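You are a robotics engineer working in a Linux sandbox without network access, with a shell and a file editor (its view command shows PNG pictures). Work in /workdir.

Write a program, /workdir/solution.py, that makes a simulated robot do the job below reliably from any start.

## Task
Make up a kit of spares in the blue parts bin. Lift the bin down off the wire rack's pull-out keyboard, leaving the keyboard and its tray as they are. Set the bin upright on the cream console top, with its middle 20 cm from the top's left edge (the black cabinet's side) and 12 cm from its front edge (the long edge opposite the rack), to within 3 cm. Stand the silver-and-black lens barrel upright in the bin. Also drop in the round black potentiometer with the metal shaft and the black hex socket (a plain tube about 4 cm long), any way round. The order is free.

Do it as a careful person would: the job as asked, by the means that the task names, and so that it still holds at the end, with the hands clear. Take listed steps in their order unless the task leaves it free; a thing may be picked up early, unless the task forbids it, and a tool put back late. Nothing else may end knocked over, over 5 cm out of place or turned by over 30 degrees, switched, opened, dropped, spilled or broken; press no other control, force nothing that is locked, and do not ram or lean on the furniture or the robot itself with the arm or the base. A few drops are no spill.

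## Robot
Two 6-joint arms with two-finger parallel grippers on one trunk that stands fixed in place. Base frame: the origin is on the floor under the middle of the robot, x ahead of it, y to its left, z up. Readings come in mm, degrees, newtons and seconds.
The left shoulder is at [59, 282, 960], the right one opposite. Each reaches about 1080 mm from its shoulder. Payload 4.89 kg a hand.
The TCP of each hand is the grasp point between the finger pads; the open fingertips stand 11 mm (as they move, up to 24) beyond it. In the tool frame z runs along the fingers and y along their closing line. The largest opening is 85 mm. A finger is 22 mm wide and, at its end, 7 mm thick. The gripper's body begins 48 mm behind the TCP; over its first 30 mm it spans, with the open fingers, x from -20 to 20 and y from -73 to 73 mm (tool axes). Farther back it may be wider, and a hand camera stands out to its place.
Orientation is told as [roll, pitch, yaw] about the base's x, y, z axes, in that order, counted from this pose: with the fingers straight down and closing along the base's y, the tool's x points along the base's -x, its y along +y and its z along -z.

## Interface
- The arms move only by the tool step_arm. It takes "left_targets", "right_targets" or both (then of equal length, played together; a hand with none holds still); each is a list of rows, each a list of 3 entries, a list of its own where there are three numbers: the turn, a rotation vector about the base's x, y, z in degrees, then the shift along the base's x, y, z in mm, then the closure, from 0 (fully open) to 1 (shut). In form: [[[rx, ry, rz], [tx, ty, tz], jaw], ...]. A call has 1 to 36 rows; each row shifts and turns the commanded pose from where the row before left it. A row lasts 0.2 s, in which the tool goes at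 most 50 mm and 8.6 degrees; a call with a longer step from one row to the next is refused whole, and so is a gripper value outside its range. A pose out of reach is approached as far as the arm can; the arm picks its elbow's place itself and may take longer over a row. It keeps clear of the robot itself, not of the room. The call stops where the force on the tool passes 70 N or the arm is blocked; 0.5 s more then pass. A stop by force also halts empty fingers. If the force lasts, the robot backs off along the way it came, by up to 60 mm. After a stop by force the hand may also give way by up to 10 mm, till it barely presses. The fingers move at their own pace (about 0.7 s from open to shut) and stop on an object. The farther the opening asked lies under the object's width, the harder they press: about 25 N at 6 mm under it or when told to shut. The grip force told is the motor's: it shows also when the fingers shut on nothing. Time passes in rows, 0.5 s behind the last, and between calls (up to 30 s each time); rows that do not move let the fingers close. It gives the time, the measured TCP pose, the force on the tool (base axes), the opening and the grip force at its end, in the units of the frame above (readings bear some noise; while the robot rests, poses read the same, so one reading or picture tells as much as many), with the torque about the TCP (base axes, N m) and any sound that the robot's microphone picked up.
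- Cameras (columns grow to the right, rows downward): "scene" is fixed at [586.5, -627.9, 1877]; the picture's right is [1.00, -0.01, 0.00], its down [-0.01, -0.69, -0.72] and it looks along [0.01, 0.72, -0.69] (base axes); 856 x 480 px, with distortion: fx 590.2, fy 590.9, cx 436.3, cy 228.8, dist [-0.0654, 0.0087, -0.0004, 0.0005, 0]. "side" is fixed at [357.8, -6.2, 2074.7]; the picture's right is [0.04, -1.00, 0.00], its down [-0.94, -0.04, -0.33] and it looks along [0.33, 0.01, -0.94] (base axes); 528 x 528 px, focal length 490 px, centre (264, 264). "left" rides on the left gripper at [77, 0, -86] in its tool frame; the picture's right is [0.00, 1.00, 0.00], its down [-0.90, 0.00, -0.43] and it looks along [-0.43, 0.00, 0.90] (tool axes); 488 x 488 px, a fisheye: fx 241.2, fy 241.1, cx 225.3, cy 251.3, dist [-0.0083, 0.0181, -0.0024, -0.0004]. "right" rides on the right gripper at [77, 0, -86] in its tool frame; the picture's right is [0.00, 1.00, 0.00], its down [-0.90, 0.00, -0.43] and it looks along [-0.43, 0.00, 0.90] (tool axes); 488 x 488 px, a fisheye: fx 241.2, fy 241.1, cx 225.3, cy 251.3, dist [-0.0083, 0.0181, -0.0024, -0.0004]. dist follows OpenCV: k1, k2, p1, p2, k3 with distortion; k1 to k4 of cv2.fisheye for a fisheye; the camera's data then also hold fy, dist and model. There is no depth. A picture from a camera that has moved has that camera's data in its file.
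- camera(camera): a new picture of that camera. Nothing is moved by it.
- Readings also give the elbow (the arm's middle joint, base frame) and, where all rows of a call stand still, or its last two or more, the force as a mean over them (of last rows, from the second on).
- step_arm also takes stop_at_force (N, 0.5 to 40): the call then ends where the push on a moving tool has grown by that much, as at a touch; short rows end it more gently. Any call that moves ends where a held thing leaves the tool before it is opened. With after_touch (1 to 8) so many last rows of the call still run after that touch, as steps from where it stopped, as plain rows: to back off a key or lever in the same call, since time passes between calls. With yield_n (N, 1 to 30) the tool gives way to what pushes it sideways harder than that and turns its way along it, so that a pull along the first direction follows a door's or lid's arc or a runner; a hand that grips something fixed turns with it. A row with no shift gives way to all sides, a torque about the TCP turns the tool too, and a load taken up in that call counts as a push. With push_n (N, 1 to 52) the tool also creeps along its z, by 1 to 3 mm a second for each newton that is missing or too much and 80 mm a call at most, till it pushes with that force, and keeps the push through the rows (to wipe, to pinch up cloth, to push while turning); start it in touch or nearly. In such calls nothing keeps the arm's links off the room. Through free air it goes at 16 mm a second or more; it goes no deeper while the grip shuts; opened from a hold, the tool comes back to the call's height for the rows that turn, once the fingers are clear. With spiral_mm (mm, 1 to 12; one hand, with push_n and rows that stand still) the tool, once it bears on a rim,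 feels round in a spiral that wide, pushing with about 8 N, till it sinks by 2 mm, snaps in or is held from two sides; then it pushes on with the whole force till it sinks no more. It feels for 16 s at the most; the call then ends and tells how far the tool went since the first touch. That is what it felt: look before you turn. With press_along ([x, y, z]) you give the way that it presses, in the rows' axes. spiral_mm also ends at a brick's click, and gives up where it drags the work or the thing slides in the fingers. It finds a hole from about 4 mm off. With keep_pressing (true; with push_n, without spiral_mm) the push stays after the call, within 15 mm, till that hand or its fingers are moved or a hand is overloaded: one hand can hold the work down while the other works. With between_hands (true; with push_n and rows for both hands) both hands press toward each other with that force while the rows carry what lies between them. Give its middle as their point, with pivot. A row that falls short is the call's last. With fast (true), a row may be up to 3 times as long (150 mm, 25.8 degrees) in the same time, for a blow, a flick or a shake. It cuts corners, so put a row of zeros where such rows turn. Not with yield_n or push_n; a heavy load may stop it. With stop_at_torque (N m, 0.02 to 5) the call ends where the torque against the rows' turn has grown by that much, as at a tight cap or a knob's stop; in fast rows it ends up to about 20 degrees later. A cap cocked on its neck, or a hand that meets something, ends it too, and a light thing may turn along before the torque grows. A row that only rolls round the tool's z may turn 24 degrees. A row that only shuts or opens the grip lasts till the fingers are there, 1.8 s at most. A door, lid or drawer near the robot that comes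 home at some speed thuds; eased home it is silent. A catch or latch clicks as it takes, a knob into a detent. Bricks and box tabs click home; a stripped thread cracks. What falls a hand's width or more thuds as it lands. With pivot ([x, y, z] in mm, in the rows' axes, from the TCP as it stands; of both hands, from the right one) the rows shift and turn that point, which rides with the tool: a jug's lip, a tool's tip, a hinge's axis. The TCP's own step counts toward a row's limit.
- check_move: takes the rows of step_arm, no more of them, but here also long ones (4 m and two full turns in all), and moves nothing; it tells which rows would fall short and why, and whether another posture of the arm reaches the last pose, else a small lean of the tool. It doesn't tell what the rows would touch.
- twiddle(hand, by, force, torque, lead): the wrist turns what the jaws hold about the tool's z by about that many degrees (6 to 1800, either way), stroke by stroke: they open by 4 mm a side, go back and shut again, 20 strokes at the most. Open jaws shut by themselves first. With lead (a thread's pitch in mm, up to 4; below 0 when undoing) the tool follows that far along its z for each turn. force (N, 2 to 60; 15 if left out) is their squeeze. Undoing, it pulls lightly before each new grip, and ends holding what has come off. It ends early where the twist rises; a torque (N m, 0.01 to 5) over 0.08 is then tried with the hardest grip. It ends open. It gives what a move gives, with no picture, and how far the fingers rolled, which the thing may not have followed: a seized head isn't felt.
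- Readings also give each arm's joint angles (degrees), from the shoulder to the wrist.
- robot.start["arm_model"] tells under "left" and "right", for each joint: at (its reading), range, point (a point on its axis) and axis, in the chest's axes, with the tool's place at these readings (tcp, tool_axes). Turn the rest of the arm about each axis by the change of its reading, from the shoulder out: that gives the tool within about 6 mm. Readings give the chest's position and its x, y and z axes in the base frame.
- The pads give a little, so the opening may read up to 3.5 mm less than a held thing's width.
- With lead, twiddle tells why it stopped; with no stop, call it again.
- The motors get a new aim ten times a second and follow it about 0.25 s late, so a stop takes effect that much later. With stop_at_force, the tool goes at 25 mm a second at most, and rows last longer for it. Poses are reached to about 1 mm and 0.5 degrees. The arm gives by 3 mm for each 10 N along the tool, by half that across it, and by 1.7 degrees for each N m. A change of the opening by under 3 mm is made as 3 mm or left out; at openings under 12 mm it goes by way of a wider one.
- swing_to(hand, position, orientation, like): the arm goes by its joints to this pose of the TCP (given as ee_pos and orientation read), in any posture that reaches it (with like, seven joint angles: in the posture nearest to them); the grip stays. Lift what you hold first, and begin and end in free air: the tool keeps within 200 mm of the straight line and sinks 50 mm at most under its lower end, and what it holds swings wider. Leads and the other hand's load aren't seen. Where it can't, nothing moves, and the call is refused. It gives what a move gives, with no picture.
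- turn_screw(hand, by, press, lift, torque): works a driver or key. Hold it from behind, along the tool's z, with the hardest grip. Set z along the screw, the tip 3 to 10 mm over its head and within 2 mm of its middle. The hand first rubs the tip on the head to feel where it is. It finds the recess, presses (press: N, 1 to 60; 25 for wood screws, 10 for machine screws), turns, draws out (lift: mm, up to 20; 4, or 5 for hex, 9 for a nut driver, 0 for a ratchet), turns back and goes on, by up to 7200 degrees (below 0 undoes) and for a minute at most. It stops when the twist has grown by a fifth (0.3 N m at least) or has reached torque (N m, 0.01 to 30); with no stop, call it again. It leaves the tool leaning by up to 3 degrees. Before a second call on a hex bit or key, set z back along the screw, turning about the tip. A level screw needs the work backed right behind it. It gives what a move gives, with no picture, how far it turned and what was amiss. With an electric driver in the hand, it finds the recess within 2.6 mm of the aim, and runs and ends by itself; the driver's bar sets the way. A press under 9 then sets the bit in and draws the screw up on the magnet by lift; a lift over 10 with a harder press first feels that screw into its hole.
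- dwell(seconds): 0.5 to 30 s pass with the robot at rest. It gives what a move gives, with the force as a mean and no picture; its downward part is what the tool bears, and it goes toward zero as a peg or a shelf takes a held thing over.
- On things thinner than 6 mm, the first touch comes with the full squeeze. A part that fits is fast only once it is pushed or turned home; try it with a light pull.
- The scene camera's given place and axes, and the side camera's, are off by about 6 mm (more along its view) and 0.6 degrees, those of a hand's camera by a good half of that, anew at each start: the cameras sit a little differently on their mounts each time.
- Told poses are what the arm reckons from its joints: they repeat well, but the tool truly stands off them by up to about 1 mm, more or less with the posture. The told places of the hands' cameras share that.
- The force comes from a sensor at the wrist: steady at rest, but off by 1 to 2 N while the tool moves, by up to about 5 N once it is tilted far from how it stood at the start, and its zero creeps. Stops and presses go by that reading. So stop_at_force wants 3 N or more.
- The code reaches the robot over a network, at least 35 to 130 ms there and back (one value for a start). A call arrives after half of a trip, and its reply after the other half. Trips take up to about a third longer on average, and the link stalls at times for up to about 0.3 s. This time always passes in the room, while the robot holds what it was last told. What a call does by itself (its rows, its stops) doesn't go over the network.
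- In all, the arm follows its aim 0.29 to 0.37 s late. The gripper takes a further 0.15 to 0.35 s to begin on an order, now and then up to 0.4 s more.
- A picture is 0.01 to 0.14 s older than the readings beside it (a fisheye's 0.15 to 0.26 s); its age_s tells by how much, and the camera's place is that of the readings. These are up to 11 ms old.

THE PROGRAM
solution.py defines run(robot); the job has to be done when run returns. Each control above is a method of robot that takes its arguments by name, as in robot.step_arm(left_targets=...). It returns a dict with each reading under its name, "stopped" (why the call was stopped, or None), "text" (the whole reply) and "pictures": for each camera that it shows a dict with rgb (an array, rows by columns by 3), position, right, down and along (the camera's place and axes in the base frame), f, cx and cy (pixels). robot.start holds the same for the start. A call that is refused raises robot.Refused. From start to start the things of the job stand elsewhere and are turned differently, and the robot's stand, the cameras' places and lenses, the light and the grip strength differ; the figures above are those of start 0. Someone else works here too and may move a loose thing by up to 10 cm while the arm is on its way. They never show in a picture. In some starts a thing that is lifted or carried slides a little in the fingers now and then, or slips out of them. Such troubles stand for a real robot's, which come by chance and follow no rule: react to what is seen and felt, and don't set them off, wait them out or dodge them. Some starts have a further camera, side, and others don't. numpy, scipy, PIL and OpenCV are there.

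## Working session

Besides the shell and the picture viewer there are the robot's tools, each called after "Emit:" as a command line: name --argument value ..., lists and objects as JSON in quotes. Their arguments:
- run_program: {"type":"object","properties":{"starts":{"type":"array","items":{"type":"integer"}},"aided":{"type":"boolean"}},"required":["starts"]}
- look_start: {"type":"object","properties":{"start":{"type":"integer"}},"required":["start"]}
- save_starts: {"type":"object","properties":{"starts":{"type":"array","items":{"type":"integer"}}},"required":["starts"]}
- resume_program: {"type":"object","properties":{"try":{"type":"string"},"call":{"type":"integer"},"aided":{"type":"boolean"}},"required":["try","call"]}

Start 0 reads:
time: 0.0
left_ee_pos: [512.8, 282.1, 1229.6]
left_orientation: [0.0, 0.0, 0.0]
left_contact_force: [0.0, 0.0, 0.0]
left_wrist_torque: [0.0, 0.0, 0.0]
left_gripper_width: 85.2
left_grasp_force: 0.0
left_joint angles: [0.5, -3.8, 0.0, 80.9, 77.1, 90.0, 0.5]
left_elbow: [32.2, 413.0, 1384.1]
right_ee_pos: [346.2, -175.3, 1491.7]
right_orientation: [0.0, -0.2, 0.1]
right_contact_force: [0.0, 0.0, 0.0]
right_wrist_torque: [0.0, 0.0, 0.0]
right_gripper_width: 85.2
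right_grasp_force: 0.1
right_joint angles: [19.7, 12.6, 0.0, 11.2, 24.0, 90.0, 19.6]
right_elbow: [145.0, -382.0, 1375.0]
chest position: [0.0, 0.1, 960.2]
chest axes: [[1.0, 0.0004, 0.0], [-0.0004, 1.0, 0.0], [0.0, 0.0, 1.0]]
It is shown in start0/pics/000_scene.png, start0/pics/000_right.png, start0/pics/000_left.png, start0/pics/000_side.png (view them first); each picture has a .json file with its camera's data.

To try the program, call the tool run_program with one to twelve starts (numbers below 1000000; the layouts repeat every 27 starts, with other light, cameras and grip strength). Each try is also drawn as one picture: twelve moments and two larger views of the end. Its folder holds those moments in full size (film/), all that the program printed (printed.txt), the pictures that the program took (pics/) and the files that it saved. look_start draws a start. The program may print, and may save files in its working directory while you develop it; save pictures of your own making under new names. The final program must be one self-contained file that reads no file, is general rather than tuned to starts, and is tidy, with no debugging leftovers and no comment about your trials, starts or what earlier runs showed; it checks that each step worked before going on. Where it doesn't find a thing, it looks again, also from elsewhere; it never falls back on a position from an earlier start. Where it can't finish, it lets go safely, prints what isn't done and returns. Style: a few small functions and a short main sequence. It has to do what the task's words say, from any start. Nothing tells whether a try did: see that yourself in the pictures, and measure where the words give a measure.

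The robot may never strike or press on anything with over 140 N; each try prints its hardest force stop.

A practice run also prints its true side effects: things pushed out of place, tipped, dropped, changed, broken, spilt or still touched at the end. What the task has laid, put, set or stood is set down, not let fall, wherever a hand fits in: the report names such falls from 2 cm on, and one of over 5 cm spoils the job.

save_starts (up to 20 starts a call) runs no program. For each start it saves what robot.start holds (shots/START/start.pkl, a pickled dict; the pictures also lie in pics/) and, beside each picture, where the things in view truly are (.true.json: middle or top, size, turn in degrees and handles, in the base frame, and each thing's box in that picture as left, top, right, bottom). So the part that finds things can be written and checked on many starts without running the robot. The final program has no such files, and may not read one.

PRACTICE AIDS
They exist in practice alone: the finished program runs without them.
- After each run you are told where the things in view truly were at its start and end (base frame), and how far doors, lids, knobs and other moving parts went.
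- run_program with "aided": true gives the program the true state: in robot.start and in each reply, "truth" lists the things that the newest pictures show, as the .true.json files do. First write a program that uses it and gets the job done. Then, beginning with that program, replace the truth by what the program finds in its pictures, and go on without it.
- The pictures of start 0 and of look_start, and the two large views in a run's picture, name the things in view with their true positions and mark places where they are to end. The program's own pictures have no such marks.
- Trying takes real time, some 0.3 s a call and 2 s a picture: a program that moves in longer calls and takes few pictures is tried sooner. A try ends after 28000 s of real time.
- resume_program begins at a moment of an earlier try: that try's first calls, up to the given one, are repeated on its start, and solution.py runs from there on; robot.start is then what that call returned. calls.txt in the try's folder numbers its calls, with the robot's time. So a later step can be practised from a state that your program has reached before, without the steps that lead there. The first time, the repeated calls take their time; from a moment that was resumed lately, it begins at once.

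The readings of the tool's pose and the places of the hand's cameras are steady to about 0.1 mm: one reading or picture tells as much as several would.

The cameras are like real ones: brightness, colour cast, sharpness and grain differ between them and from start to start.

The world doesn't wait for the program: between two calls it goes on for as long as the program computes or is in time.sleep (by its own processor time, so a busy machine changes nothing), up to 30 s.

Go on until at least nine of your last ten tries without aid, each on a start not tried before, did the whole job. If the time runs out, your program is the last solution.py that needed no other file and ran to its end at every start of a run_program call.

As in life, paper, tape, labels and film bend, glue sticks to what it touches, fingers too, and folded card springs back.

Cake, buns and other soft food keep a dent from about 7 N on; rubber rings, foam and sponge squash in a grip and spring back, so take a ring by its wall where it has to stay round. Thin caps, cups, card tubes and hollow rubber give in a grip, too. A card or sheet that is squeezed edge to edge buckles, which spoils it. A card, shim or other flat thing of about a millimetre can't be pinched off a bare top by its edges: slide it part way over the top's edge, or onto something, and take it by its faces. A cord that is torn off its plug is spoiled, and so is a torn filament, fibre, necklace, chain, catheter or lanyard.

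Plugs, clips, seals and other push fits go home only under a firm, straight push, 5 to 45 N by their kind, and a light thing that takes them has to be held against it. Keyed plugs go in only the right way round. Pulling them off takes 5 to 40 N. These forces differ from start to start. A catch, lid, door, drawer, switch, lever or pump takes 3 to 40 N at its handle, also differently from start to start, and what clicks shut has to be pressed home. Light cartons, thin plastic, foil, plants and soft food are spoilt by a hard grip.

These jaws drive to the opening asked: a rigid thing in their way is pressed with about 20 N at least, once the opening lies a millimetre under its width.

```bash
cd /workdir; ls -laR . | head -50; for f in start0/pics/*.json; do echo $f; cat $f; echo; done; nproc; free -g; python3 -c "import cv2, numpy, scipy; print(cv2.__version__, numpy.__version__, scipy.__version__)"; pip list 2>/dev/null
```

```text
.:
total 16
drwxr-xr-x  4 agent agent 4096 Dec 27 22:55 .
drwxr-xr-x 22 root  root  4096 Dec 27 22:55 ..
drwxr-xr-x  2 agent agent 4096 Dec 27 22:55 pics
drwxr-xr-x  3 agent agent 4096 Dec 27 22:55 start0

./pics:
total 8
drwxr-xr-x 2 agent agent 4096 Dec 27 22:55 .
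drwxr-xr-x 4 agent agent 4096 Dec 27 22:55 ..

./start0:
total 12
drwxr-xr-x 3 agent agent 4096 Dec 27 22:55 .
drwxr-xr-x 4 agent agent 4096 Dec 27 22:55 ..
drwxr-xr-x 2 agent agent 4096 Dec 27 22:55 pics

./start0/pics:
total 1784
drwxr-xr-x 2 agent agent   4096 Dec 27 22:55 .
drwxr-xr-x 3 agent agent   4096 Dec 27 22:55 ..
-rw-r--r-- 1 agent agent    271 Jan  1  1970 000_left.json
-rw-r--r-- 1 agent agent 374823 Jan  1  1970 000_left.png
-rw-r--r-- 1 agent agent    272 Jan  1  1970 000_right.json
-rw-r--r-- 1 agent agent 327481 Jan  1  1970 000_right.png
-rw-r--r-- 1 agent agent    275 Jan  1  1970 000_scene.json
-rw-r--r-- 1 agent agent 653661 Jan  1  1970 000_scene.png
-rw-r--r-- 1 agent agent    195 Jan  1  1970 000_side.json
-rw-r--r-- 1 agent agent 439871 Jan  1  1970 000_side.png
start0/pics/000_left.json
{"position": [436.5, 282.3, 1315.3], "right": [0.0002, 1.0, 0.0003], "down": [0.9021, -0.0004, 0.4315], "along": [0.4315, 0.0002, -0.9021], "f": 241.2, "cx": 225.3, "cy": 251.3, "fy": 241.1, "dist": [-0.0083, 0.0181, -0.0024, -0.0004], "model": "fisheye", "age_s": 0.198}
start0/pics/000_right.json
{"position": [270.1, -175.1, 1577.8], "right": [-0.0011, 1.0, 0.0011], "down": [0.9011, 0.0005, 0.4335], "along": [0.4335, 0.0014, -0.9011], "f": 241.2, "cx": 225.3, "cy": 251.3, "fy": 241.1, "dist": [-0.0083, 0.0181, -0.0024, -0.0004], "model": "fisheye", "age_s": 0.172}
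start0/pics/000_scene.json
{"position": [586.5, -627.9, 1877.0], "right": [0.9999, -0.0112, 0.0], "down": [-0.0077, -0.6897, -0.7241], "along": [0.0081, 0.724, -0.6897], "f": 590.2, "cx": 436.3, "cy": 228.8, "fy": 590.9, "dist": [-0.0654, 0.0087, -0.0004, 0.0005, 0], "model": "radial", "age_s": 0.129}
start0/pics/000_side.json
{"position": [357.8, -6.2, 2074.7], "right": [0.0379, -0.9993, 0.0], "down": [-0.9431, -0.0357, -0.3306], "along": [0.3304, 0.0125, -0.9438], "f": 489.6, "cx": 264.0, "cy": 264.0, "age_s": 0.114}
2
               total        used        free      shared  buff/cache   available
Mem:               3           0           3           0           0           3
Swap:              0           0           0
4.12.0 2.3.5 1.16.1
```

View /workdir/start0/pics/000_scene.png

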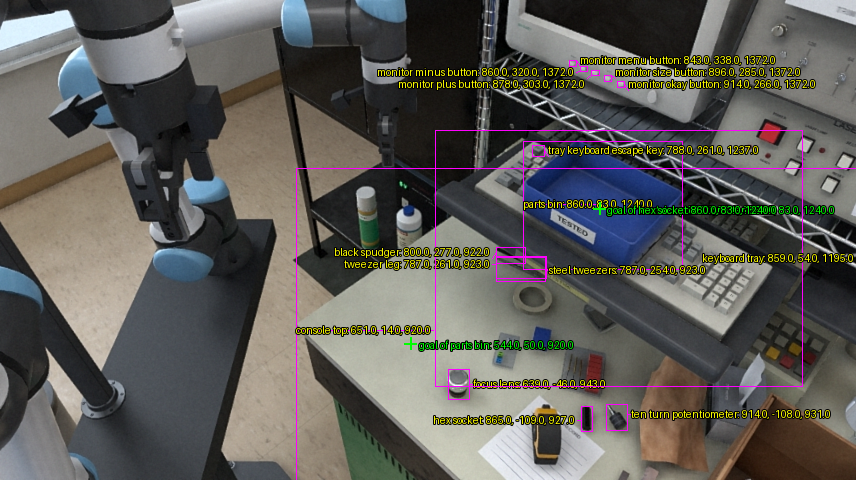

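View /workdir/start0/pics/000_side.png

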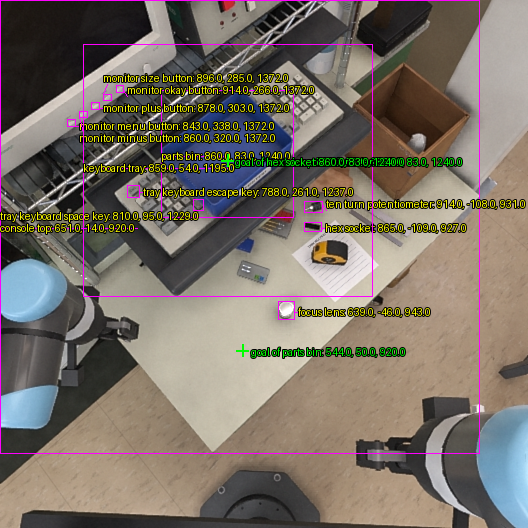

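View /workdir/start0/pics/000_left.png

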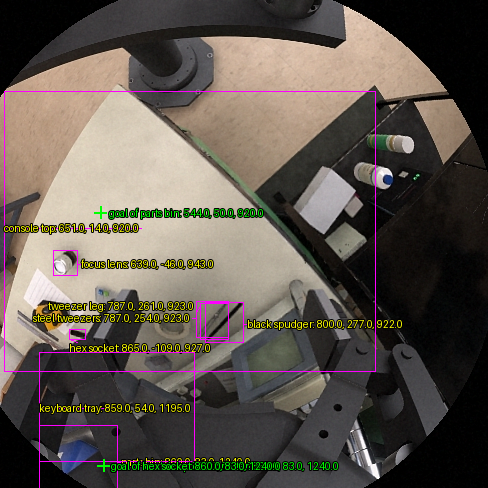

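View /workdir/start0/pics/000_right.png

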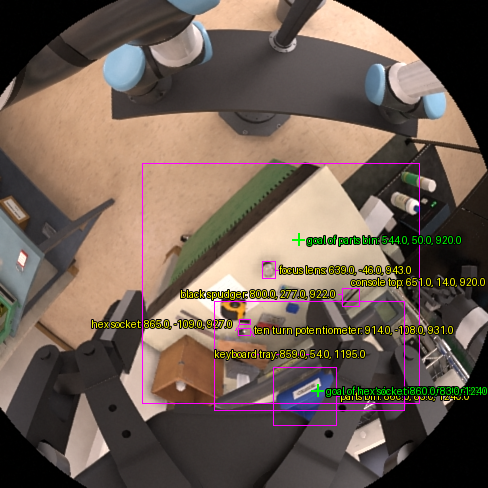

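Emit:
save_starts --starts '[0,1,2,3,4,5,6,7,8,9,10,11,12,13,14,15,16,17,18,19]'

```text
shots/0: start.pkl, pics/000_scene.true.json, pics/000_right.true.json, pics/000_left.true.json, pics/000_side.true.json
shots/1: start.pkl, pics/000_scene.true.json, pics/000_right.true.json, pics/000_left.true.json, pics/000_side.true.json
shots/2: start.pkl, pics/000_scene.true.json, pics/000_right.true.json, pics/000_left.true.json, pics/000_side.true.json
shots/3: start.pkl, pics/000_scene.true.json, pics/000_right.true.json, pics/000_left.true.json, pics/000_side.true.json
shots/4: start.pkl, pics/000_scene.true.json, pics/000_right.true.json, pics/000_left.true.json, pics/000_side.true.json
shots/5: start.pkl, pics/000_scene.true.json, pics/000_right.true.json, pics/000_left.true.json, pics/000_side.true.json
shots/6: start.pkl, pics/000_scene.true.json, pics/000_right.true.json, pics/000_left.true.json, pics/000_side.true.json
shots/7: start.pkl, pics/000_scene.true.json, pics/000_right.true.json, pics/000_left.true.json, pics/000_side.true.json
shots/8: start.pkl, pics/000_scene.true.json, pics/000_right.true.json, pics/000_left.true.json, pics/000_side.true.json
shots/9: start.pkl, pics/000_scene.true.json, pics/000_right.true.json, pics/000_left.true.json, pics/000_side.true.json
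shots/10: start.pkl, pics/000_scene.true.json, pics/000_right.true.json, pics/000_left.true.json, pics/000_side.true.json
shots/11: start.pkl, pics/000_scene.true.json, pics/000_right.true.json, pics/000_left.true.json, pics/000_side.true.json
shots/12: start.pkl, pics/000_scene.true.json, pics/000_right.true.json, pics/000_left.true.json, pics/000_side.true.json
shots/13: start.pkl, pics/000_scene.true.json, pics/000_right.true.json, pics/000_left.true.json, pics/000_side.true.json
shots/14: start.pkl, pics/000_scene.true.json, pics/000_right.true.json, pics/000_left.true.json, pics/000_side.true.json
shots/15: start.pkl, pics/000_scene.true.json, pics/000_right.true.json, pics/000_left.true.json, pics/000_side.true.json
shots/16: start.pkl, pics/000_scene.true.json, pics/000_right.true.json, pics/000_left.true.json, pics/000_side.true.json
shots/17: start.pkl, pics/000_scene.true.json, pics/000_right.true.json, pics/000_left.true.json, pics/000_side.true.json
shots/18: start.pkl, pics/000_scene.true.json, pics/000_right.true.json, pics/000_left.true.json, pics/000_side.true.json
shots/19: start.pkl, pics/000_scene.true.json, pics/000_right.true.json, pics/000_left.true.json, pics/000_side.true.json
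```

```bash
cd /workdir; ls -R shots/0; for c in scene side; do cat shots/0/pics/000_$c.true.json; echo; done; python3 -c "
import pickle
d=pickle.load(open('shots/0/start.pkl','rb'))
for k,v in d.items():
    if k=='pictures':
        for c,p in v.items(): print(c,{a:(b if a!='rgb' else b.shape) for a,b in p.items()})
    else: print(k,repr(v))
"
```

```text
shots/0:
pics
start.pkl

shots/0/pics:
000_left.json
000_left.png
000_left.true.json
000_right.json
000_right.png
000_right.true.json
000_scene.json
000_scene.png
000_scene.true.json
000_side.json
000_side.png
000_side.true.json
{"time_s": 0.0, "things": [{"name": "parts bin", "top": [860.0, 83.0, 1240.0], "size": [170.0, 120.0], "yaw": -45.0, "box": [523, 141, 682, 269]}, {"name": "console top", "top": [651.0, 14.0, 920.0], "size": [540.0, 300.0], "yaw": -45.0, "box": [296, 168, 892, 490]}, {"name": "focus lens", "centre": [639.0, -46.0, 943.0], "size": [37.0, 37.0, 46.0], "yaw": -58.0, "tilt": 0, "foot_top_z": [920.0, 966.0], "box": [448, 369, 469, 399]}, {"name": "ten turn potentiometer", "centre": [914.0, -108.0, 931.0], "size": [44.0, 23.0, 23.0], "yaw": -70.0, "tilt": 11, "foot_top_z": [918.0, 945.0], "box": [606, 404, 627, 430]}, {"name": "hex socket", "centre": [865.0, -109.0, 927.0], "size": [40.0, 14.0, 16.0], "yaw": 80.0, "tilt": 30, "foot_top_z": [917.0, 937.0], "box": [581, 406, 592, 431]}, {"name": "tray keyboard escape key", "centre": [788.0, 261.0, 1237.0], "handles": [[788.0, 261.0, 1242.0]], "moves": "slides", "axis": [0.05, 0.05, -1.0], "now": -0.0, "shut_open": [0.0, 3.0], "box": [532, 145, 544, 156]}, {"name": "tray keyboard space key", "centre": [810.0, 95.0, 1229.0], "handles": [[810.0, 95.0, 1234.0]], "moves": "slides", "axis": [0.05, 0.05, -1.0], "now": -0.0, "shut_open": [0.0, 3.0]}, {"name":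 "monitor menu button", "centre": [843.0, 338.0, 1372.0], "handles": [[841.0, 336.0, 1372.0]], "moves": "slides", "axis": [0.71, 0.71, 0.0], "now": -0.0, "shut_open": [0.0, 2.0], "box": [569, 60, 576, 66]}, {"name": "monitor minus button", "centre": [860.0, 320.0, 1372.0], "handles": [[858.0, 319.0, 1372.0]], "moves": "slides", "axis": [0.71, 0.71, 0.0], "now": -0.0, "shut_open": [0.0, 2.0], "box": [580, 66, 587, 71]}, {"name": "monitor plus button", "centre": [878.0, 303.0, 1372.0], "handles": [[876.0, 301.0, 1372.0]], "moves": "slides", "axis": [0.71, 0.71, 0.0], "now": -0.0, "shut_open": [0.0, 2.0], "box": [591, 70, 599, 75]}, {"name": "monitor size button", "centre": [896.0, 285.0, 1372.0], "handles": [[894.0, 283.0, 1372.0]], "moves": "slides", "axis": [0.71, 0.71, 0.0], "now": -0.0, "shut_open": [0.0, 2.0], "box": [604, 75, 611, 81]}, {"name": "steel tweezers", "centre": [787.0, 254.0, 923.0], "size": [118.0, 24.0, 6.0], "yaw": -45.0, "tilt": 0, "foot_top_z": [920.0, 926.0], "box": [496, 257, 545, 281]}, {"name": "tweezer leg", "centre": [787.0, 261.0, 923.0], "handles": [[799.0, 255.0, 923.0]], "moves": "turns", "axis": [0.0, 0.0, -1.0], "pivot": [737.0, 288.0, 923.0], "now": -0.0, "shut_open": [0.0, 4.0], "box": [496, 256, 546, 278]}, {"name": "keyboard tray", "centre": [859.0, 54.0, 1195.0], "handles": [[792.0, -14.0, 1200.0]], "moves": "slides", "axis": [-0.71, -0.71, 0.0], "now": 200.0, "shut_open": [0.0, 200.0], "box": [435, 130, 802, 386]}, {"name": "black spudger", "centre": [800.0, 277.0, 922.0], "size": [142.0, 8.0, 5.0], "yaw": -34.0, "tilt": 0, "foot_top_z": [920.0, 925.0], "box": [496, 247, 525, 263]}, {"name": "monitor okay button", "centre": [914.0, 266.0, 1372.0], "handles": [[913.0, 265.0, 1372.0]], "moves": "slides", "axis": [0.71, 0.71, 0.0], "now":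 -0.0, "shut_open": [0.0, 2.0], "box": [617, 81, 624, 87]}]}
{"time_s": 0.0, "things": [{"name": "parts bin", "top": [860.0, 83.0, 1240.0], "size": [170.0, 120.0], "yaw": -45.0, "box": [161, 90, 293, 217]}, {"name": "console top", "top": [651.0, 14.0, 920.0], "size": [540.0, 300.0], "yaw": -45.0, "box": [0, 0, 479, 453]}, {"name": "focus lens", "centre": [639.0, -46.0, 943.0], "size": [37.0, 37.0, 46.0], "yaw": -58.0, "tilt": 0, "foot_top_z": [920.0, 966.0], "box": [278, 301, 294, 319]}, {"name": "ten turn potentiometer", "centre": [914.0, -108.0, 931.0], "size": [44.0, 23.0, 23.0], "yaw": -70.0, "tilt": 11, "foot_top_z": [918.0, 945.0], "box": [304, 201, 322, 212]}, {"name": "hex socket", "centre": [865.0, -109.0, 927.0], "size": [40.0, 14.0, 16.0], "yaw": 80.0, "tilt": 30, "foot_top_z": [917.0, 937.0], "box": [304, 222, 321, 231]}, {"name": "tray keyboard escape key", "centre": [788.0, 261.0, 1237.0], "handles": [[788.0, 261.0, 1242.0]], "moves": "slides", "axis": [0.05, 0.05, -1.0], "now": -0.0, "shut_open": [0.0, 3.0], "box": [127, 185, 139, 197]}, {"name": "tray keyboard space key", "centre": [810.0, 95.0, 1229.0], "handles": [[810.0, 95.0, 1234.0]], "moves": "slides", "axis": [0.05, 0.05, -1.0], "now": -0.0, "shut_open": [0.0, 3.0], "box": [193, 199, 203, 210]}, {"name": "monitor menu button", "centre": [843.0, 338.0, 1372.0], "handles": [[841.0, 336.0, 1372.0]], "moves": "slides", "axis": [0.71, 0.71, 0.0], "now": -0.0, "shut_open": [0.0, 2.0], "box": [67, 119, 75, 126]}, {"name": "monitor minus button", "centre": [860.0, 320.0, 1372.0], "handles": [[858.0, 319.0, 1372.0]], "moves": "slides", "axis": [0.71, 0.71, 0.0], "now": -0.0, "shut_open": [0.0, 2.0], "box": [79, 111, 87, 117]}, {"name": "monitor plus button", "centre": [878.0, 303.0, 1372.0], "handles": [[876.0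, 301.0, 1372.0]], "moves": "slides", "axis": [0.71, 0.71, 0.0], "now": -0.0, "shut_open": [0.0, 2.0], "box": [91, 102, 99, 109]}, {"name": "monitor size button", "centre": [896.0, 285.0, 1372.0], "handles": [[894.0, 283.0, 1372.0]], "moves": "slides", "axis": [0.71, 0.71, 0.0], "now": -0.0, "shut_open": [0.0, 2.0], "box": [103, 94, 111, 100]}, {"name": "steel tweezers", "centre": [787.0, 254.0, 923.0], "size": [118.0, 24.0, 6.0], "yaw": -45.0, "tilt": 0, "foot_top_z": [920.0, 926.0]}, {"name": "tweezer leg", "centre": [787.0, 261.0, 923.0], "handles": [[799.0, 255.0, 923.0]], "moves": "turns", "axis": [0.0, 0.0, -1.0], "pivot": [737.0, 288.0, 923.0], "now": -0.0, "shut_open": [0.0, 4.0]}, {"name": "keyboard tray", "centre": [859.0, 54.0, 1195.0], "handles": [[792.0, -14.0, 1200.0]], "moves": "slides", "axis": [-0.71, -0.71, 0.0], "now": 200.0, "shut_open": [0.0, 200.0], "box": [83, 44, 372, 296]}, {"name": "black spudger", "centre": [800.0, 277.0, 922.0], "size": [142.0, 8.0, 5.0], "yaw": -34.0, "tilt": 0, "foot_top_z": [920.0, 925.0]}, {"name": "monitor okay button", "centre": [914.0, 266.0, 1372.0], "handles": [[913.0, 265.0, 1372.0]], "moves": "slides", "axis": [0.71, 0.71, 0.0], "now": -0.0, "shut_open": [0.0, 2.0], "box": [116, 85, 123, 92]}]}
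stopped None
text 'time: 0.0\nleft_ee_pos: [512.8, 282.1, 1229.6]\nleft_orientation: [0.0, 0.0, 0.0]\nleft_contact_force: [0.0, 0.0, 0.0]\nleft_wrist_torque: [0.0, 0.0, 0.0]\nleft_gripper_width: 85.2\nleft_grasp_force: 0.0\nleft_joint angles: [0.5, -3.8, 0.0, 80.9, 77.1, 90.0, 0.5]\nleft_elbow: [32.2, 413.0, 1384.1]\nright_ee_pos: [346.2, -175.3, 1491.7]\nright_orientation: [0.0, -0.2, 0.1]\nright_contact_force: [0.0, 0.0, 0.0]\nright_wrist_torque: [0.0, 0.0, 0.0]\nright_gripper_width: 85.2\nright_grasp_force: 0.1\nright_joint angles: [19.7, 12.6, 0.0, 11.2, 24.0, 90.0, 19.6]\nright_elbow: [145.0, -382.0, 1375.0]\nchest position: [0.0, 0.1, 960.2]\nchest axes: [[1.0, 0.0004, 0.0], [-0.0004, 1.0, 0.0], [0.0, 0.0, 1.0]]'
time 0.0
left_ee_pos [512.8, 282.1, 1229.6]
left_orientation [0.0, 0.0, 0.0]
left_contact_force [0.0, 0.0, 0.0]
left_wrist_torque [0.0, 0.0, 0.0]
left_gripper_width 85.2
left_grasp_force 0.0
left_joint angles [0.5, -3.8, 0.0, 80.9, 77.1, 90.0, 0.5]
left_elbow [32.2, 413.0, 1384.1]
right_ee_pos [346.2, -175.3, 1491.7]
right_orientation [0.0, -0.2, 0.1]
right_contact_force [0.0, 0.0, 0.0]
right_wrist_torque [0.0, 0.0, 0.0]
right_gripper_width 85.2
right_grasp_force 0.1
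right_joint angles [19.7, 12.6, 0.0, 11.2, 24.0, 90.0, 19.6]
right_elbow [145.0, -382.0, 1375.0]
chest position [0.0, 0.1, 960.2]
chest axes [[1.0, 0.0004, 0.0], [-0.0004, 1.0, 0.0], [0.0, 0.0, 1.0]]
scene {'position': array([ 586.5, -627.9, 1877. ]), 'right': array([ 0.9999, -0.0112,  0.    ]), 'down': array([-0.0077, -0.6897, -0.7241]), 'along': array([ 0.0081,  0.724 , -0.6897]), 'f': 590.2, 'cx': 436.3, 'cy': 228.8, 'fy': 590.9, 'dist': array([-0.0654,  0.0087, -0.0004,  0.0005,  0.    ]), 'model': 'radial', 'age_s': 0.129, 'rgb': (480, 856, 3)}
right {'position': array([ 270.1, -175.1, 1577.8]), 'right': array([-0.0011,  1.    ,  0.0011]), 'down': array([9.011e-01, 5.000e-04, 4.335e-01]), 'along': array([ 0.4335,  0.0014, -0.9011]), 'f': 241.2, 'cx': 225.3, 'cy': 251.3, 'fy': 241.1, 'dist': array([-0.0083,  0.0181, -0.0024, -0.0004]), 'model': 'fisheye', 'age_s': 0.172, 'rgb': (488, 488, 3)}
left {'position': array([ 436.5,  282.3, 1315.3]), 'right': array([2.e-04, 1.e+00, 3.e-04]), 'down': array([ 9.021e-01, -4.000e-04,  4.315e-01]), 'along': array([ 4.315e-01,  2.000e-04, -9.021e-01]), 'f': 241.2, 'cx': 225.3, 'cy': 251.3, 'fy': 241.1, 'dist': array([-0.0083,  0.0181, -0.0024, -0.0004]), 'model': 'fisheye', 'age_s': 0.198, 'rgb': (488, 488, 3)}
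side {'position': array([ 357.8,   -6.2, 2074.7]), 'right': array([ 0.0379, -0.9993,  0.    ]), 'down': array([-0.9431, -0.0357, -0.3306]), 'along': array([ 0.3304,  0.0125, -0.9438]), 'f': 489.6, 'cx': 264.0, 'cy': 264.0, 'age_s': 0.114, 'rgb': (528, 528, 3)}
arm_model {'left': {'at': [0.51, -3.79, 0.0, 80.89, 77.11, 89.99, 0.51], 'range': [[-170.0, 170.0], [-95.0, 112.0], [0.0, 0.0], [2.0, 164.0], [-66.0, 273.0], [-170.0, 170.0], [-175.0, 175.0]], 'point': [[60.0, 420.0, 0.0], [58.8, 282.0, 0.0], [58.8, 282.0, 0.0], [31.8, 413.2, 424.1], [413.9, 409.9, 511.6], [412.8, 282.9, 511.6], [512.8, 282.0, 411.6]], 'axis': [[0.0, 0.0, -1.0], [0.0089, 1.0, 0.0], [0.0, 0.0, 0.0], [0.0089, 1.0, 0.0], [-0.0089, -1.0, 0.0], [1.0, -0.0089, 0.0002], [-0.0002, 0.0002, 1.0]], 'slides': [False, False, False, False, False, False, False], 'tcp': [512.8, 281.9, 269.5], 'tool_axes': [[-1.0, 0.0, -0.0002], [0.0, 1.0, -0.0002], [0.0002, -0.0002, -1.0]]}, 'right': {'at': [19.68, 12.61, 0.0, 11.19, 23.96, 90.01, 19.6], 'range': [[-170.0, 170.0], [-95.0, 112.0], [0.0, 0.0], [2.0, 164.0], [-66.0, 273.0], [-170.0, 170.0], [-175.0, 175.0]], 'point': [[60.0, -420.0, 0.0], [13.5, -290.1, 0.0], [13.5, -290.1, 0.0], [145.0, -382.2, 414.7], [294.0, -328.9, 773.4], [251.2, -209.3, 773.4], [345.6, -175.6, 673.7]], 'axis': [[0.0, 0.0, 1.0], [-0.3367, 0.9416, 0.0], [0.0, 0.0, 0.0], [-0.3367, 0.9416, 0.0], [0.3367, -0.9416, 0.0], [-0.9416, -0.3367, -0.0028], [0.0027, 0.0008, -1.0]], 'slides': [False, False, False, False, False, False, False], 'tcp': [346.0, -175.5, 531.6], 'tool_axes': [[-1.0, -0.0013, -0.0027], [-0.0013, 1.0, 0.0008], [0.0027, 0.0008, -1.0]]}}
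```

View /workdir/shots/0/pics/000_scene.png

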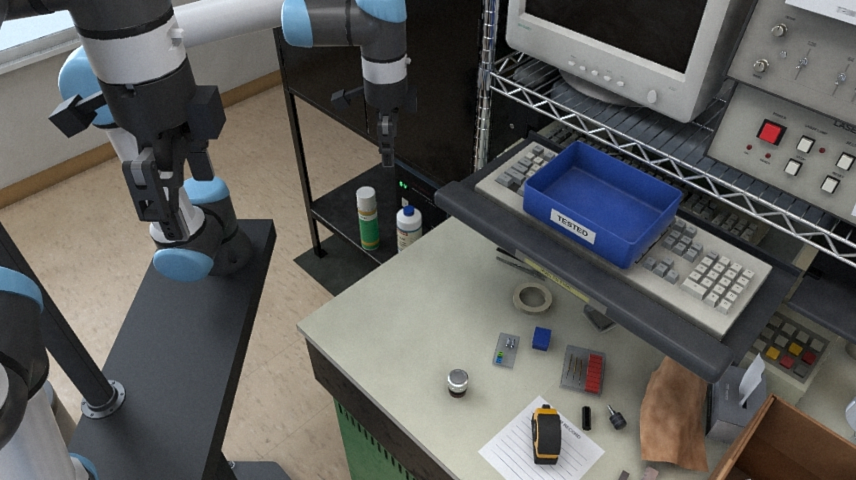

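Emit:
save_starts --starts '[20,21,22,23,24,25,26,27,28,29,30,31,32,33,34,35,36,37,38,39]'

```text
shots/20: start.pkl, pics/000_scene.true.json, pics/000_right.true.json, pics/000_left.true.json, pics/000_side.true.json
shots/21: start.pkl, pics/000_scene.true.json, pics/000_right.true.json, pics/000_left.true.json, pics/000_side.true.json
shots/22: start.pkl, pics/000_scene.true.json, pics/000_right.true.json, pics/000_left.true.json, pics/000_side.true.json
shots/23: start.pkl, pics/000_scene.true.json, pics/000_right.true.json, pics/000_left.true.json, pics/000_side.true.json
shots/24: start.pkl, pics/000_scene.true.json, pics/000_right.true.json, pics/000_left.true.json, pics/000_side.true.json
shots/25: start.pkl, pics/000_scene.true.json, pics/000_right.true.json, pics/000_left.true.json, pics/000_side.true.json
shots/26: start.pkl, pics/000_scene.true.json, pics/000_right.true.json, pics/000_left.true.json, pics/000_side.true.json
shots/27: start.pkl, pics/000_scene.true.json, pics/000_right.true.json, pics/000_left.true.json, pics/000_side.true.json
shots/28: start.pkl, pics/000_scene.true.json, pics/000_right.true.json, pics/000_left.true.json, pics/000_side.true.json
shots/29: start.pkl, pics/000_scene.true.json, pics/000_right.true.json, pics/000_left.true.json, pics/000_side.true.json
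shots/30: start.pkl, pics/000_scene.true.json, pics/000_right.true.json, pics/000_left.true.json, pics/000_side.true.json
shots/31: start.pkl, pics/000_scene.true.json, pics/000_right.true.json, pics/000_left.true.json, pics/000_side.true.json
shots/32: start.pkl, pics/000_scene.true.json, pics/000_right.true.json, pics/000_left.true.json, pics/000_side.true.json
shots/33: start.pkl, pics/000_scene.true.json, pics/000_right.true.json, pics/000_left.true.json, pics/000_side.true.json
shots/34: start.pkl, pics/000_scene.true.json, pics/000_right.true.json, pics/000_left.true.json, pics/000_side.true.json
shots/35: start.pkl, pics/000_scene.true.json, pics/000_right.true.json, pics/000_left.true.json, pics/000_side.true.json
shots/36: start.pkl, pics/000_scene.true.json, pics/000_right.true.json, pics/000_left.true.json, pics/000_side.true.json
shots/37: start.pkl, pics/000_scene.true.json, pics/000_right.true.json, pics/000_left.true.json, pics/000_side.true.json
shots/38: start.pkl, pics/000_scene.true.json, pics/000_right.true.json, pics/000_left.true.json, pics/000_side.true.json
shots/39: start.pkl, pics/000_scene.true.json, pics/000_right.true.json, pics/000_left.true.json, pics/000_side.true.json
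```

```bash
cd /workdir; mkdir -p dev; cat > dev/common.py <<'E'
import pickle, json, glob, os, numpy as np
def load(s):
    d=pickle.load(open(f'/workdir/shots/{s}/start.pkl','rb'))
    T={}
    for f in glob.glob(f'/workdir/shots/{s}/pics/*.true.json'):
        for t in json.load(open(f))['things']:
            T.setdefault(t['name'],t)
    return d,T
E
cd dev; python3 -c "
from common import *
names=set()
for s in range(40):
    d,T=load(s); names|=set(T)
    g=lambda n:(T[n].get('top') or T[n].get('centre'),T[n].get('yaw'),T[n].get('tilt')) if n in T else None
    print(s,list(d['pictures']),'con',g('console top'),'bin',g('parts bin'),'tray',g('keyboard tray')[0],T['keyboard tray']['now'])
    print('     lens',g('focus lens'),'pot',g('ten turn potentiometer'),'sock',g('hex socket'))
    print('     L',d['left_ee_pos'],d['left_orientation'],'R',d['right_ee_pos'],d['right_orientation'],'scene',d['pictures']['scene']['position'],d['chest position'])
print(names)
"
```

```text
0 ['scene', 'right', 'left', 'side'] con ([651.0, 14.0, 920.0], -45.0, None) bin ([860.0, 83.0, 1240.0], -45.0, None) tray [859.0, 54.0, 1195.0] 200.0
     lens ([639.0, -46.0, 943.0], -58.0, 0) pot ([914.0, -108.0, 931.0], -70.0, 11) sock ([865.0, -109.0, 927.0], 80.0, 30)
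     L [512.8, 282.1, 1229.6] [0.0, 0.0, 0.0] R [346.2, -175.3, 1491.7] [0.0, -0.2, 0.1] scene [ 586.5 -627.9 1877. ] [0.0, 0.1, 960.2]Traceback (most recent call last):
  File "<string>", line 7, in <module>
    print(s,list(d['pictures']),'con',g('console top'),'bin',g('parts bin'),'tray',g('keyboard tray')[0],T['keyboard tray']['now'])
                                                                                   ~~~~~~~~~~~~~~~~~~^^^
TypeError: 'NoneType' object is not subscriptable
```

```bash
cd /workdir/dev; python3 -c "
from common import *
names=set()
for s in range(40):
    d,T=load(s); names|=set(T)
    g=lambda n:' '.join(str(int(x)) for x in [*(T[n].get('top') or T[n].get('centre')),T[n].get('yaw',0),T[n].get('tilt',0)]) if n in T else None
    print(s,'side' in d['pictures'],'con',g('console top'),'| bin',g('parts bin'),'| tray',g('keyboard tray'), '| lens',g('focus lens'),'| pot',g('ten turn potentiometer'),'| sock',g('hex socket'))
    print('     L',d['left_ee_pos'],'R',d['right_ee_pos'],'scene',d['pictures']['scene']['position'],d['chest position'])
print(names)
"
```

```text
0 True con 651 14 920 -45 0 | bin 860 83 1240 -45 0 | tray 859 54 1195 0 0 | lens 639 -46 943 -58 0 | pot 914 -108 931 -70 11 | sock 865 -109 927 80 30
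     L [512.8, 282.1, 1229.6] R [346.2, -175.3, 1491.7] scene [ 586.5 -627.9 1877. ] [0.0, 0.1, 960.2]
1 True con 615 49 920 -45 0 | bin 825 118 1240 -45 0 | tray None | lens 579 168 943 132 0 | pot 879 -73 931 -70 11 | sock 829 -74 927 80 30
     L [353.1, 161.4, 1490.1] R [512.0, -282.5, 1229.8] scene [ 998.8 -958.1 1852.1] [-0.0, 0.2, 960.2]
2 True con 580 14 920 -45 0 | bin 790 83 1240 -45 0 | tray None | lens 593 -117 943 -178 0 | pot 844 -108 931 -70 11 | sock 794 -109 927 80 30
     L [346.0, 176.0, 1490.9] R [346.6, -174.0, 1491.2] scene [ 689.9 -602.9 1858.4] [0.1, 0.1, 960.1]
3 True con 580 14 920 -45 0 | bin 790 83 1240 -45 0 | tray 789 54 1195 0 0 | lens 613 141 943 -78 0 | pot 844 -108 931 -70 11 | sock 794 -109 927 80 30
     L [345.6, 175.9, 1491.3] R [512.7, -282.2, 1229.5] scene [ 806.7 -942.4 1977.7] [0.0, 0.1, 960.0]
4 True con 520 -400 920 -90 0 | bin 716 -500 1240 -90 0 | tray None | lens 582 -331 943 136 0 | pot 620 -673 931 -115 11 | sock 584 -638 927 35 30
     L [512.6, 282.4, 1229.1] R [303.2, -364.9, 1490.9] scene [-187.4 -731.7 2269.2] [-0.0, -0.2, 960.0]
5 True con 580 85 920 -45 0 | bin 789 153 1240 -44 0 | tray None | lens 586 243 943 75 0 | pot 844 -37 931 -70 11 | sock 794 -38 927 80 30
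     L [324.9, 212.1, 1491.6] R [513.0, -281.7, 1228.8] scene [ 932.3 -714.5 2108.3] [-0.2, -0.1, 959.9]
6 True con 580 85 920 -45 0 | bin 790 153 1240 -45 0 | tray None | lens 545 202 943 -134 0 | pot 844 -37 931 -70 11 | sock 794 -38 927 80 30
     L [345.3, 177.7, 1491.1] R [512.5, -281.8, 1229.5] scene [ 784.3 -514.4 1855.6] [-0.0, 0.2, 960.0]
7 True con 615 49 920 -45 0 | bin 825 118 1240 -45 0 | tray None | lens 598 -68 943 82 0 | pot 879 -73 931 -70 11 | sock 829 -74 927 80 30
     L [353.4, 161.3, 1490.4] R [512.6, -281.7, 1229.3] scene [  672.4 -1031.   1851.7] [0.1, -0.2, 959.9]
8 True con 615 120 920 -45 0 | bin 825 188 1240 -45 0 | tray None | lens 623 40 943 109 0 | pot 879 -2 931 -70 11 | sock 829 -3 927 80 30
     L [341.8, 182.8, 1491.4] R [513.0, -282.7, 1229.1] scene [ 851.6 -627.2 1701. ] [-0.1, 0.0, 960.0]
9 True con 580 14 920 -45 0 | bin 789 82 1240 -45 0 | tray 789 54 1195 0 0 | lens 547 -158 943 69 0 | pot 844 -108 931 -70 11 | sock 794 -109 927 80 30
     L [512.8, 282.6, 1230.0] R [513.0, -282.5, 1228.9] scene [ 754.1 -654.6 1778.7] [-0.0, 0.0, 959.9]
10 True con 686 49 920 -45 0 | bin 896 118 1240 -45 0 | tray None | lens 663 -38 943 -5 0 | pot 950 -73 931 -70 11 | sock 900 -74 927 80 30
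     L [345.5, 176.1, 1491.2] R [513.0, -281.8, 1229.6] scene [ 969.9 -916.3 1986.5] [-0.0, 0.0, 960.0]
11 True con 580 85 920 -45 0 | bin 791 154 1240 -45 0 | tray None | lens 585 -7 943 -164 0 | pot 844 -37 931 -70 11 | sock 794 -38 927 80 30
     L [325.8, 210.8, 1491.5] R [512.5, -281.8, 1229.5] scene [ 768.5 -545.1 1831.7] [0.0, -0.0, 959.9]
12 True con 520 -400 920 -90 0 | bin 717 -500 1240 -90 0 | tray None | lens 510 -481 943 20 0 | pot 620 -673 931 -115 11 | sock 584 -638 927 35 30
     L [512.8, 281.7, 1229.2] R [281.2, -381.6, 1491.4] scene [   -8.5 -1040.5  2168.6] [-0.2, -0.0, 959.9]
13 True con 544 49 920 -45 0 | bin 754 118 1240 -45 0 | tray 753 89 1195 0 0 | lens 529 -133 943 -143 0 | pot 808 -73 931 -70 11 | sock 758 -74 927 80 30
     L [383.3, 282.2, 1229.5] R [351.3, -164.5, 1491.4] scene [ 636.9 -604.1 1822. ] [0.1, -0.0, 959.9]
14 True con 651 85 920 -45 0 | bin 860 153 1240 -45 0 | tray None | lens 605 -59 943 156 0 | pot 914 -37 931 -70 11 | sock 864 -38 927 80 30
     L [340.9, 184.2, 1491.6] R [512.6, -282.1, 1229.7] scene [ 906.8 -381.1 1953.9] [-0.1, -0.0, 960.2]
15 True con 651 14 920 -45 0 | bin 860 83 1240 -45 0 | tray None | lens 658 148 943 158 0 | pot 914 -108 931 -70 11 | sock 864 -109 927 80 30
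     L [343.4, 181.8, 1490.6] R [512.8, -281.6, 1229.6] scene [  789.1 -1051.   1858.6] [-0.1, -0.1, 960.1]
16 True con 651 14 920 -45 0 | bin 860 83 1240 -45 0 | tray 859 54 1195 0 0 | lens 645 110 943 34 0 | pot 914 -108 931 -70 11 | sock 864 -109 927 80 30
     L [512.9, 282.0, 1229.6] R [513.2, -282.3, 1229.0] scene [ 844.6 -626.6 1817.6] [-0.1, -0.2, 959.9]
17 True con 615 49 920 -45 0 | bin 821 114 1240 -45 0 | tray None | lens 587 -134 943 121 0 | pot 879 -73 931 -70 11 | sock 829 -74 927 80 30
     L [340.4, 186.2, 1491.7] R [512.8, -281.8, 1229.8] scene [ 899.5 -909.8 1968.9] [-0.1, 0.1, 960.0]
18 True con 615 49 920 -45 0 | bin 821 114 1240 -46 0 | tray 824 89 1195 0 0 | lens 582 -120 943 -89 0 | pot 879 -73 931 -70 11 | sock 829 -74 927 80 30
     L [512.5, 281.8, 1229.8] R [512.0, -281.7, 1229.6] scene [ 969.  -939.8 1897.5] [0.1, 0.1, 960.0]
19 True con 580 14 920 -45 0 | bin 785 78 1240 -47 0 | tray 789 54 1195 0 0 | lens 604 -226 943 -119 0 | pot 844 -108 931 -70 11 | sock 794 -109 927 80 30
     L [512.8, 281.9, 1229.4] R [343.2, -180.6, 1491.2] scene [ 429.2 -593.1 1871. ] [-0.1, -0.1, 960.1]
20 True con 686 49 920 -45 0 | bin 896 118 1240 -45 0 | tray None | lens 732 162 943 -145 0 | pot 950 -73 931 -70 11 | sock 900 -74 927 80 30
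     L [350.9, 164.2, 1491.4] R [512.5, -282.3, 1229.6] scene [ 750.6 -659.7 1806.1] [-0.0, 0.2, 960.0]
21 True con 580 85 920 -45 0 | bin 790 154 1240 -45 0 | tray None | lens 590 -136 943 -121 0 | pot 844 -37 931 -70 11 | sock 794 -38 927 80 30
     L [344.1, 179.2, 1491.5] R [513.1, -282.1, 1229.3] scene [ 748.4 -526.8 1855.2] [0.1, -0.1, 960.0]
22 True con 580 14 920 -45 0 | bin 790 83 1240 -45 0 | tray None | lens 554 -116 943 6 0 | pot 844 -108 931 -70 11 | sock 794 -109 927 80 30
     L [351.3, 164.3, 1491.2] R [344.5, -178.8, 1491.2] scene [ 703.4 -694.1 1758. ] [0.1, 0.1, 959.8]
23 True con 580 14 920 -45 0 | bin 790 83 1240 -45 0 | tray 789 54 1195 0 0 | lens 620 124 943 106 0 | pot 844 -108 931 -70 11 | sock 794 -109 927 80 30
     L [349.4, 168.9, 1491.0] R [512.7, -282.6, 1229.6] scene [ 797.1 -472.8 1938.9] [-0.1, 0.0, 960.0]
24 True con 615 49 920 -45 0 | bin 825 118 1240 -45 0 | tray None | lens 552 -62 943 -121 0 | pot 879 -73 931 -70 11 | sock 829 -74 927 80 30
     L [334.0, 197.5, 1491.1] R [512.5, -281.6, 1229.2] scene [ 218.  -375.2 1914.7] [0.1, 0.0, 960.0]
25 True con 651 85 920 -45 0 | bin 861 154 1240 -45 0 | tray None | lens 641 -82 943 107 0 | pot 914 -37 931 -70 11 | sock 864 -38 927 80 30
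     L [339.9, 186.6, 1491.0] R [512.8, -282.1, 1229.5] scene [ 996.4 -624.2 1677.4] [0.1, -0.1, 959.9]
26 True con 615 120 920 -45 0 | bin 824 188 1240 -45 0 | tray None | lens 556 5 943 -74 0 | pot 879 -2 931 -70 11 | sock 829 -3 927 80 30
     L [326.4, 210.1, 1491.0] R [512.8, -281.8, 1229.9] scene [ 599.4 -500.1 1901.2] [-0.2, -0.1, 960.0]
27 True con 651 14 920 -45 0 | bin 861 84 1240 -45 0 | tray 859 54 1195 0 0 | lens 639 -46 943 -58 0 | pot 914 -108 931 -70 11 | sock 864 -109 927 80 30
     L [512.5, 281.9, 1229.7] R [341.9, -183.0, 1491.4] scene [ 534.5 -631.1 1873.7] [-0.1, 0.0, 960.1]
28 True con 615 49 920 -45 0 | bin 824 117 1240 -45 0 | tray 824 89 1195 0 0 | lens 579 168 943 132 0 | pot 879 -73 931 -70 11 | sock 829 -74 927 80 30
     L [512.7, 282.3, 1229.7] R [513.0, -281.2, 1229.3] scene [ 851.9 -548.1 1845.4] [-0.0, -0.1, 960.0]
29 True con 580 14 920 -45 0 | bin 791 83 1240 -45 0 | tray 789 54 1195 0 0 | lens 593 -117 943 -178 0 | pot 844 -108 931 -70 11 | sock 794 -109 927 80 30
     L [512.7, 282.4, 1229.5] R [513.0, -281.9, 1229.3] scene [ 759.7 -796.2 2140.2] [0.0, -0.0, 960.0]
30 True con 580 14 920 -45 0 | bin 791 84 1240 -45 0 | tray 789 54 1195 0 0 | lens 613 141 943 -78 0 | pot 844 -108 931 -70 11 | sock 794 -109 927 80 30
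     L [512.8, 281.9, 1229.4] R [351.8, -161.2, 1490.4] scene [ 447.7 -915.7 2041. ] [-0.1, -0.1, 959.9]
31 True con 520 -400 920 -90 0 | bin 717 -500 1240 -90 0 | tray None | lens 582 -331 943 136 0 | pot 620 -673 931 -115 11 | sock 584 -638 927 35 30
     L [512.8, 281.9, 1229.7] R [264.4, -284.1, 1491.4] scene [  134.2 -1276.6  1991. ] [0.1, -0.1, 960.0]
32 True con 580 85 920 -45 0 | bin 790 154 1240 -45 0 | tray None | lens 586 243 943 75 0 | pot 844 -37 931 -70 11 | sock 794 -38 927 80 30
     L [345.3, 176.9, 1491.1] R [512.8, -282.1, 1229.4] scene [ 746.2 -633.9 1736.5] [-0.0, -0.1, 960.1]
33 True con 580 85 920 -45 0 | bin 789 152 1240 -45 0 | tray None | lens 545 202 943 -134 0 | pot 844 -37 931 -70 11 | sock 794 -38 927 80 30
     L [336.4, 193.3, 1491.4] R [512.8, -282.0, 1229.1] scene [ 788.9 -928.1 1924.1] [-0.1, 0.1, 959.9]
34 True con 615 49 920 -45 0 | bin 825 118 1240 -45 0 | tray 824 89 1195 0 0 | lens 598 -68 943 82 0 | pot 879 -73 931 -70 11 | sock 829 -74 927 80 30
     L [512.5, 281.8, 1229.5] R [512.7, -282.0, 1229.7] scene [ 944.3 -652.8 1672.1] [-0.1, 0.1, 959.9]
35 True con 615 120 920 -45 0 | bin 825 189 1240 -45 0 | tray None | lens 623 40 943 109 0 | pot 879 -2 931 -70 11 | sock 829 -3 927 80 30
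     L [324.1, 213.1, 1491.3] R [512.9, -281.7, 1230.0] scene [1004.9 -737.6 2060.6] [-0.0, -0.1, 960.0]
36 True con 580 14 920 -45 0 | bin 790 83 1240 -45 0 | tray 789 54 1195 0 0 | lens 547 -158 943 69 0 | pot 844 -108 931 -70 11 | sock 794 -109 927 80 30
     L [512.8, 282.6, 1230.3] R [512.9, -281.6, 1229.6] scene [ 842.4 -471.4 1916.3] [-0.0, -0.1, 960.0]
37 True con 686 49 920 -45 0 | bin 896 119 1240 -45 0 | tray 895 89 1195 0 0 | lens 663 -38 943 -5 0 | pot 950 -73 931 -70 11 | sock 900 -74 927 80 30
     L [513.1, 282.0, 1229.2] R [512.7, -281.5, 1230.3] scene [1012.5 -815.7 2080.7] [0.2, -0.1, 960.0]
38 True con 580 85 920 -45 0 | bin 789 153 1240 -45 0 | tray None | lens 585 -7 943 -164 0 | pot 844 -37 931 -70 11 | sock 794 -38 927 80 30
     L [349.0, 169.2, 1491.6] R [513.0, -281.9, 1229.3] scene [ 959.6 -949.  1811.9] [0.0, -0.0, 960.1]
39 True con 520 -400 920 -90 0 | bin 716 -500 1240 -90 0 | tray None | lens 510 -481 943 20 0 | pot 620 -673 931 -115 11 | sock 584 -638 927 35 30
     L [512.9, 281.9, 1229.1] R [267.6, -281.1, 1491.6] scene [  -41.2 -1011.   2181.1] [-0.0, -0.1, 959.9]
{'steel straightedge', 'monitor minus button', 'monitor okay button', 'tray keyboard escape key', 'focus lens', 'parts bin', 'hex socket', 'tweezer leg', 'steel tweezers', 'tape measure', 'monitor menu button', 'ten turn potentiometer', 'cabinet handle', 'black spudger', 'console top', 'gauge bar', 'tray keyboard', 'monitor plus button', 'keyboard tray', 'monitor size button', 'tray keyboard space key', 'record sheet'}
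```

```bash
cd /workdir/dev; mkdir -p /workdir/v; python3 -c "
from common import *
import cv2
for k,ss in enumerate([range(1,7),range(7,13),[14,15,19,24,25,31]]):
    ims=[]
    for s in ss:
        d,T=load(s); im=d['pictures']['scene']['rgb'][:,:,::-1].copy()
        print(s,im.shape,d['pictures']['scene']['f'],d['pictures']['scene'].get('model'), d['pictures']['side']['rgb'].shape,d['pictures']['side']['position'],d['pictures']['side']['f'], d['pictures']['left']['rgb'].shape, d['pictures']['left']['f'],d['pictures']['left'].get('model'))
        im=cv2.resize(im,(856,480)); cv2.putText(im,str(s),(5,25),0,1,(0,255,255),2); ims.append(im)
    cv2.imwrite(f'/workdir/v/m{k}.jpg',np.vstack([np.hstack(ims[i:i+2]) for i in range(0,6,2)]))
"
```

```text
1 (480, 856, 3) 638.7 radial (528, 528, 3) [ 432.7  -68.  2079.2] 518.5 (488, 488, 3) 241.2 fisheye
2 (480, 856, 3) 509.9 radial (528, 528, 3) [ 223.2  -35.3 2030.7] 475.1 (488, 488, 3) 241.2 fisheye
3 (480, 856, 3) 638.7 radial (528, 528, 3) [ 478.4 -250.3 2060.9] 566.3 (488, 488, 3) 241.2 fisheye
4 (480, 856, 3) 638.7 radial (528, 528, 3) [ 294.  -338.5 2208. ] 594.0 (488, 488, 3) 241.2 fisheye
5 (480, 856, 3) 638.7 radial (528, 528, 3) [ 392.9  -48.1 2076.5] 517.6 (488, 488, 3) 241.2 fisheye
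6 (480, 856, 3) 514.1 radial (528, 528, 3) [ 242.8  -21.5 2033.7] 468.5 (488, 488, 3) 241.2 fisheye
7 (480, 856, 3) 638.7 radial (528, 528, 3) [ 401.1 -210.6 2045.2] 617.1 (488, 488, 3) 241.2 fisheye
8 (480, 856, 3) 521.5 radial (528, 528, 3) [ 420.3  -29.9 2089.2] 541.8 (488, 488, 3) 241.2 fisheye
9 (480, 856, 3) 532.6 radial (528, 528, 3) [ 320.2  -90.5 2058.3] 497.8 (488, 488, 3) 241.2 fisheye
10 (480, 856, 3) 638.7 radial (528, 528, 3) [ 578.  -225.8 2092. ] 504.2 (488, 488, 3) 241.2 fisheye
11 (480, 856, 3) 507.0 radial (528, 528, 3) [ 310.9  -32.8 2056.9] 489.5 (488, 488, 3) 241.2 fisheye
12 (480, 856, 3) 638.7 radial (528, 528, 3) [ 148.7  -47.2 2155.1] 475.7 (488, 488, 3) 241.2 fisheye
14 (480, 856, 3) 487.9 radial (528, 528, 3) [ 453.5   34.7 2101.9] 508.0 (488, 488, 3) 241.2 fisheye
15 (480, 856, 3) 638.7 radial (528, 528, 3) [ 577.4 -176.7 2100.7] 523.7 (488, 488, 3) 241.2 fisheye
19 (480, 856, 3) 494.1 radial (528, 528, 3) [ 440.8   -2.3 2097.5] 504.4 (488, 488, 3) 241.2 fisheye
24 (480, 856, 3) 490.3 radial (528, 528, 3) [ 762.1 -147.8 2076.2] 564.9 (488, 488, 3) 241.2 fisheye
25 (480, 856, 3) 485.9 radial (528, 528, 3) [ 483.1 -164.  2082.1] 616.6 (488, 488, 3) 241.2 fisheye
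31 (480, 856, 3) 638.7 radial (528, 528, 3) [ 347.5 -171.7 2228.7] 449.8 (488, 488, 3) 241.2 fisheye
```

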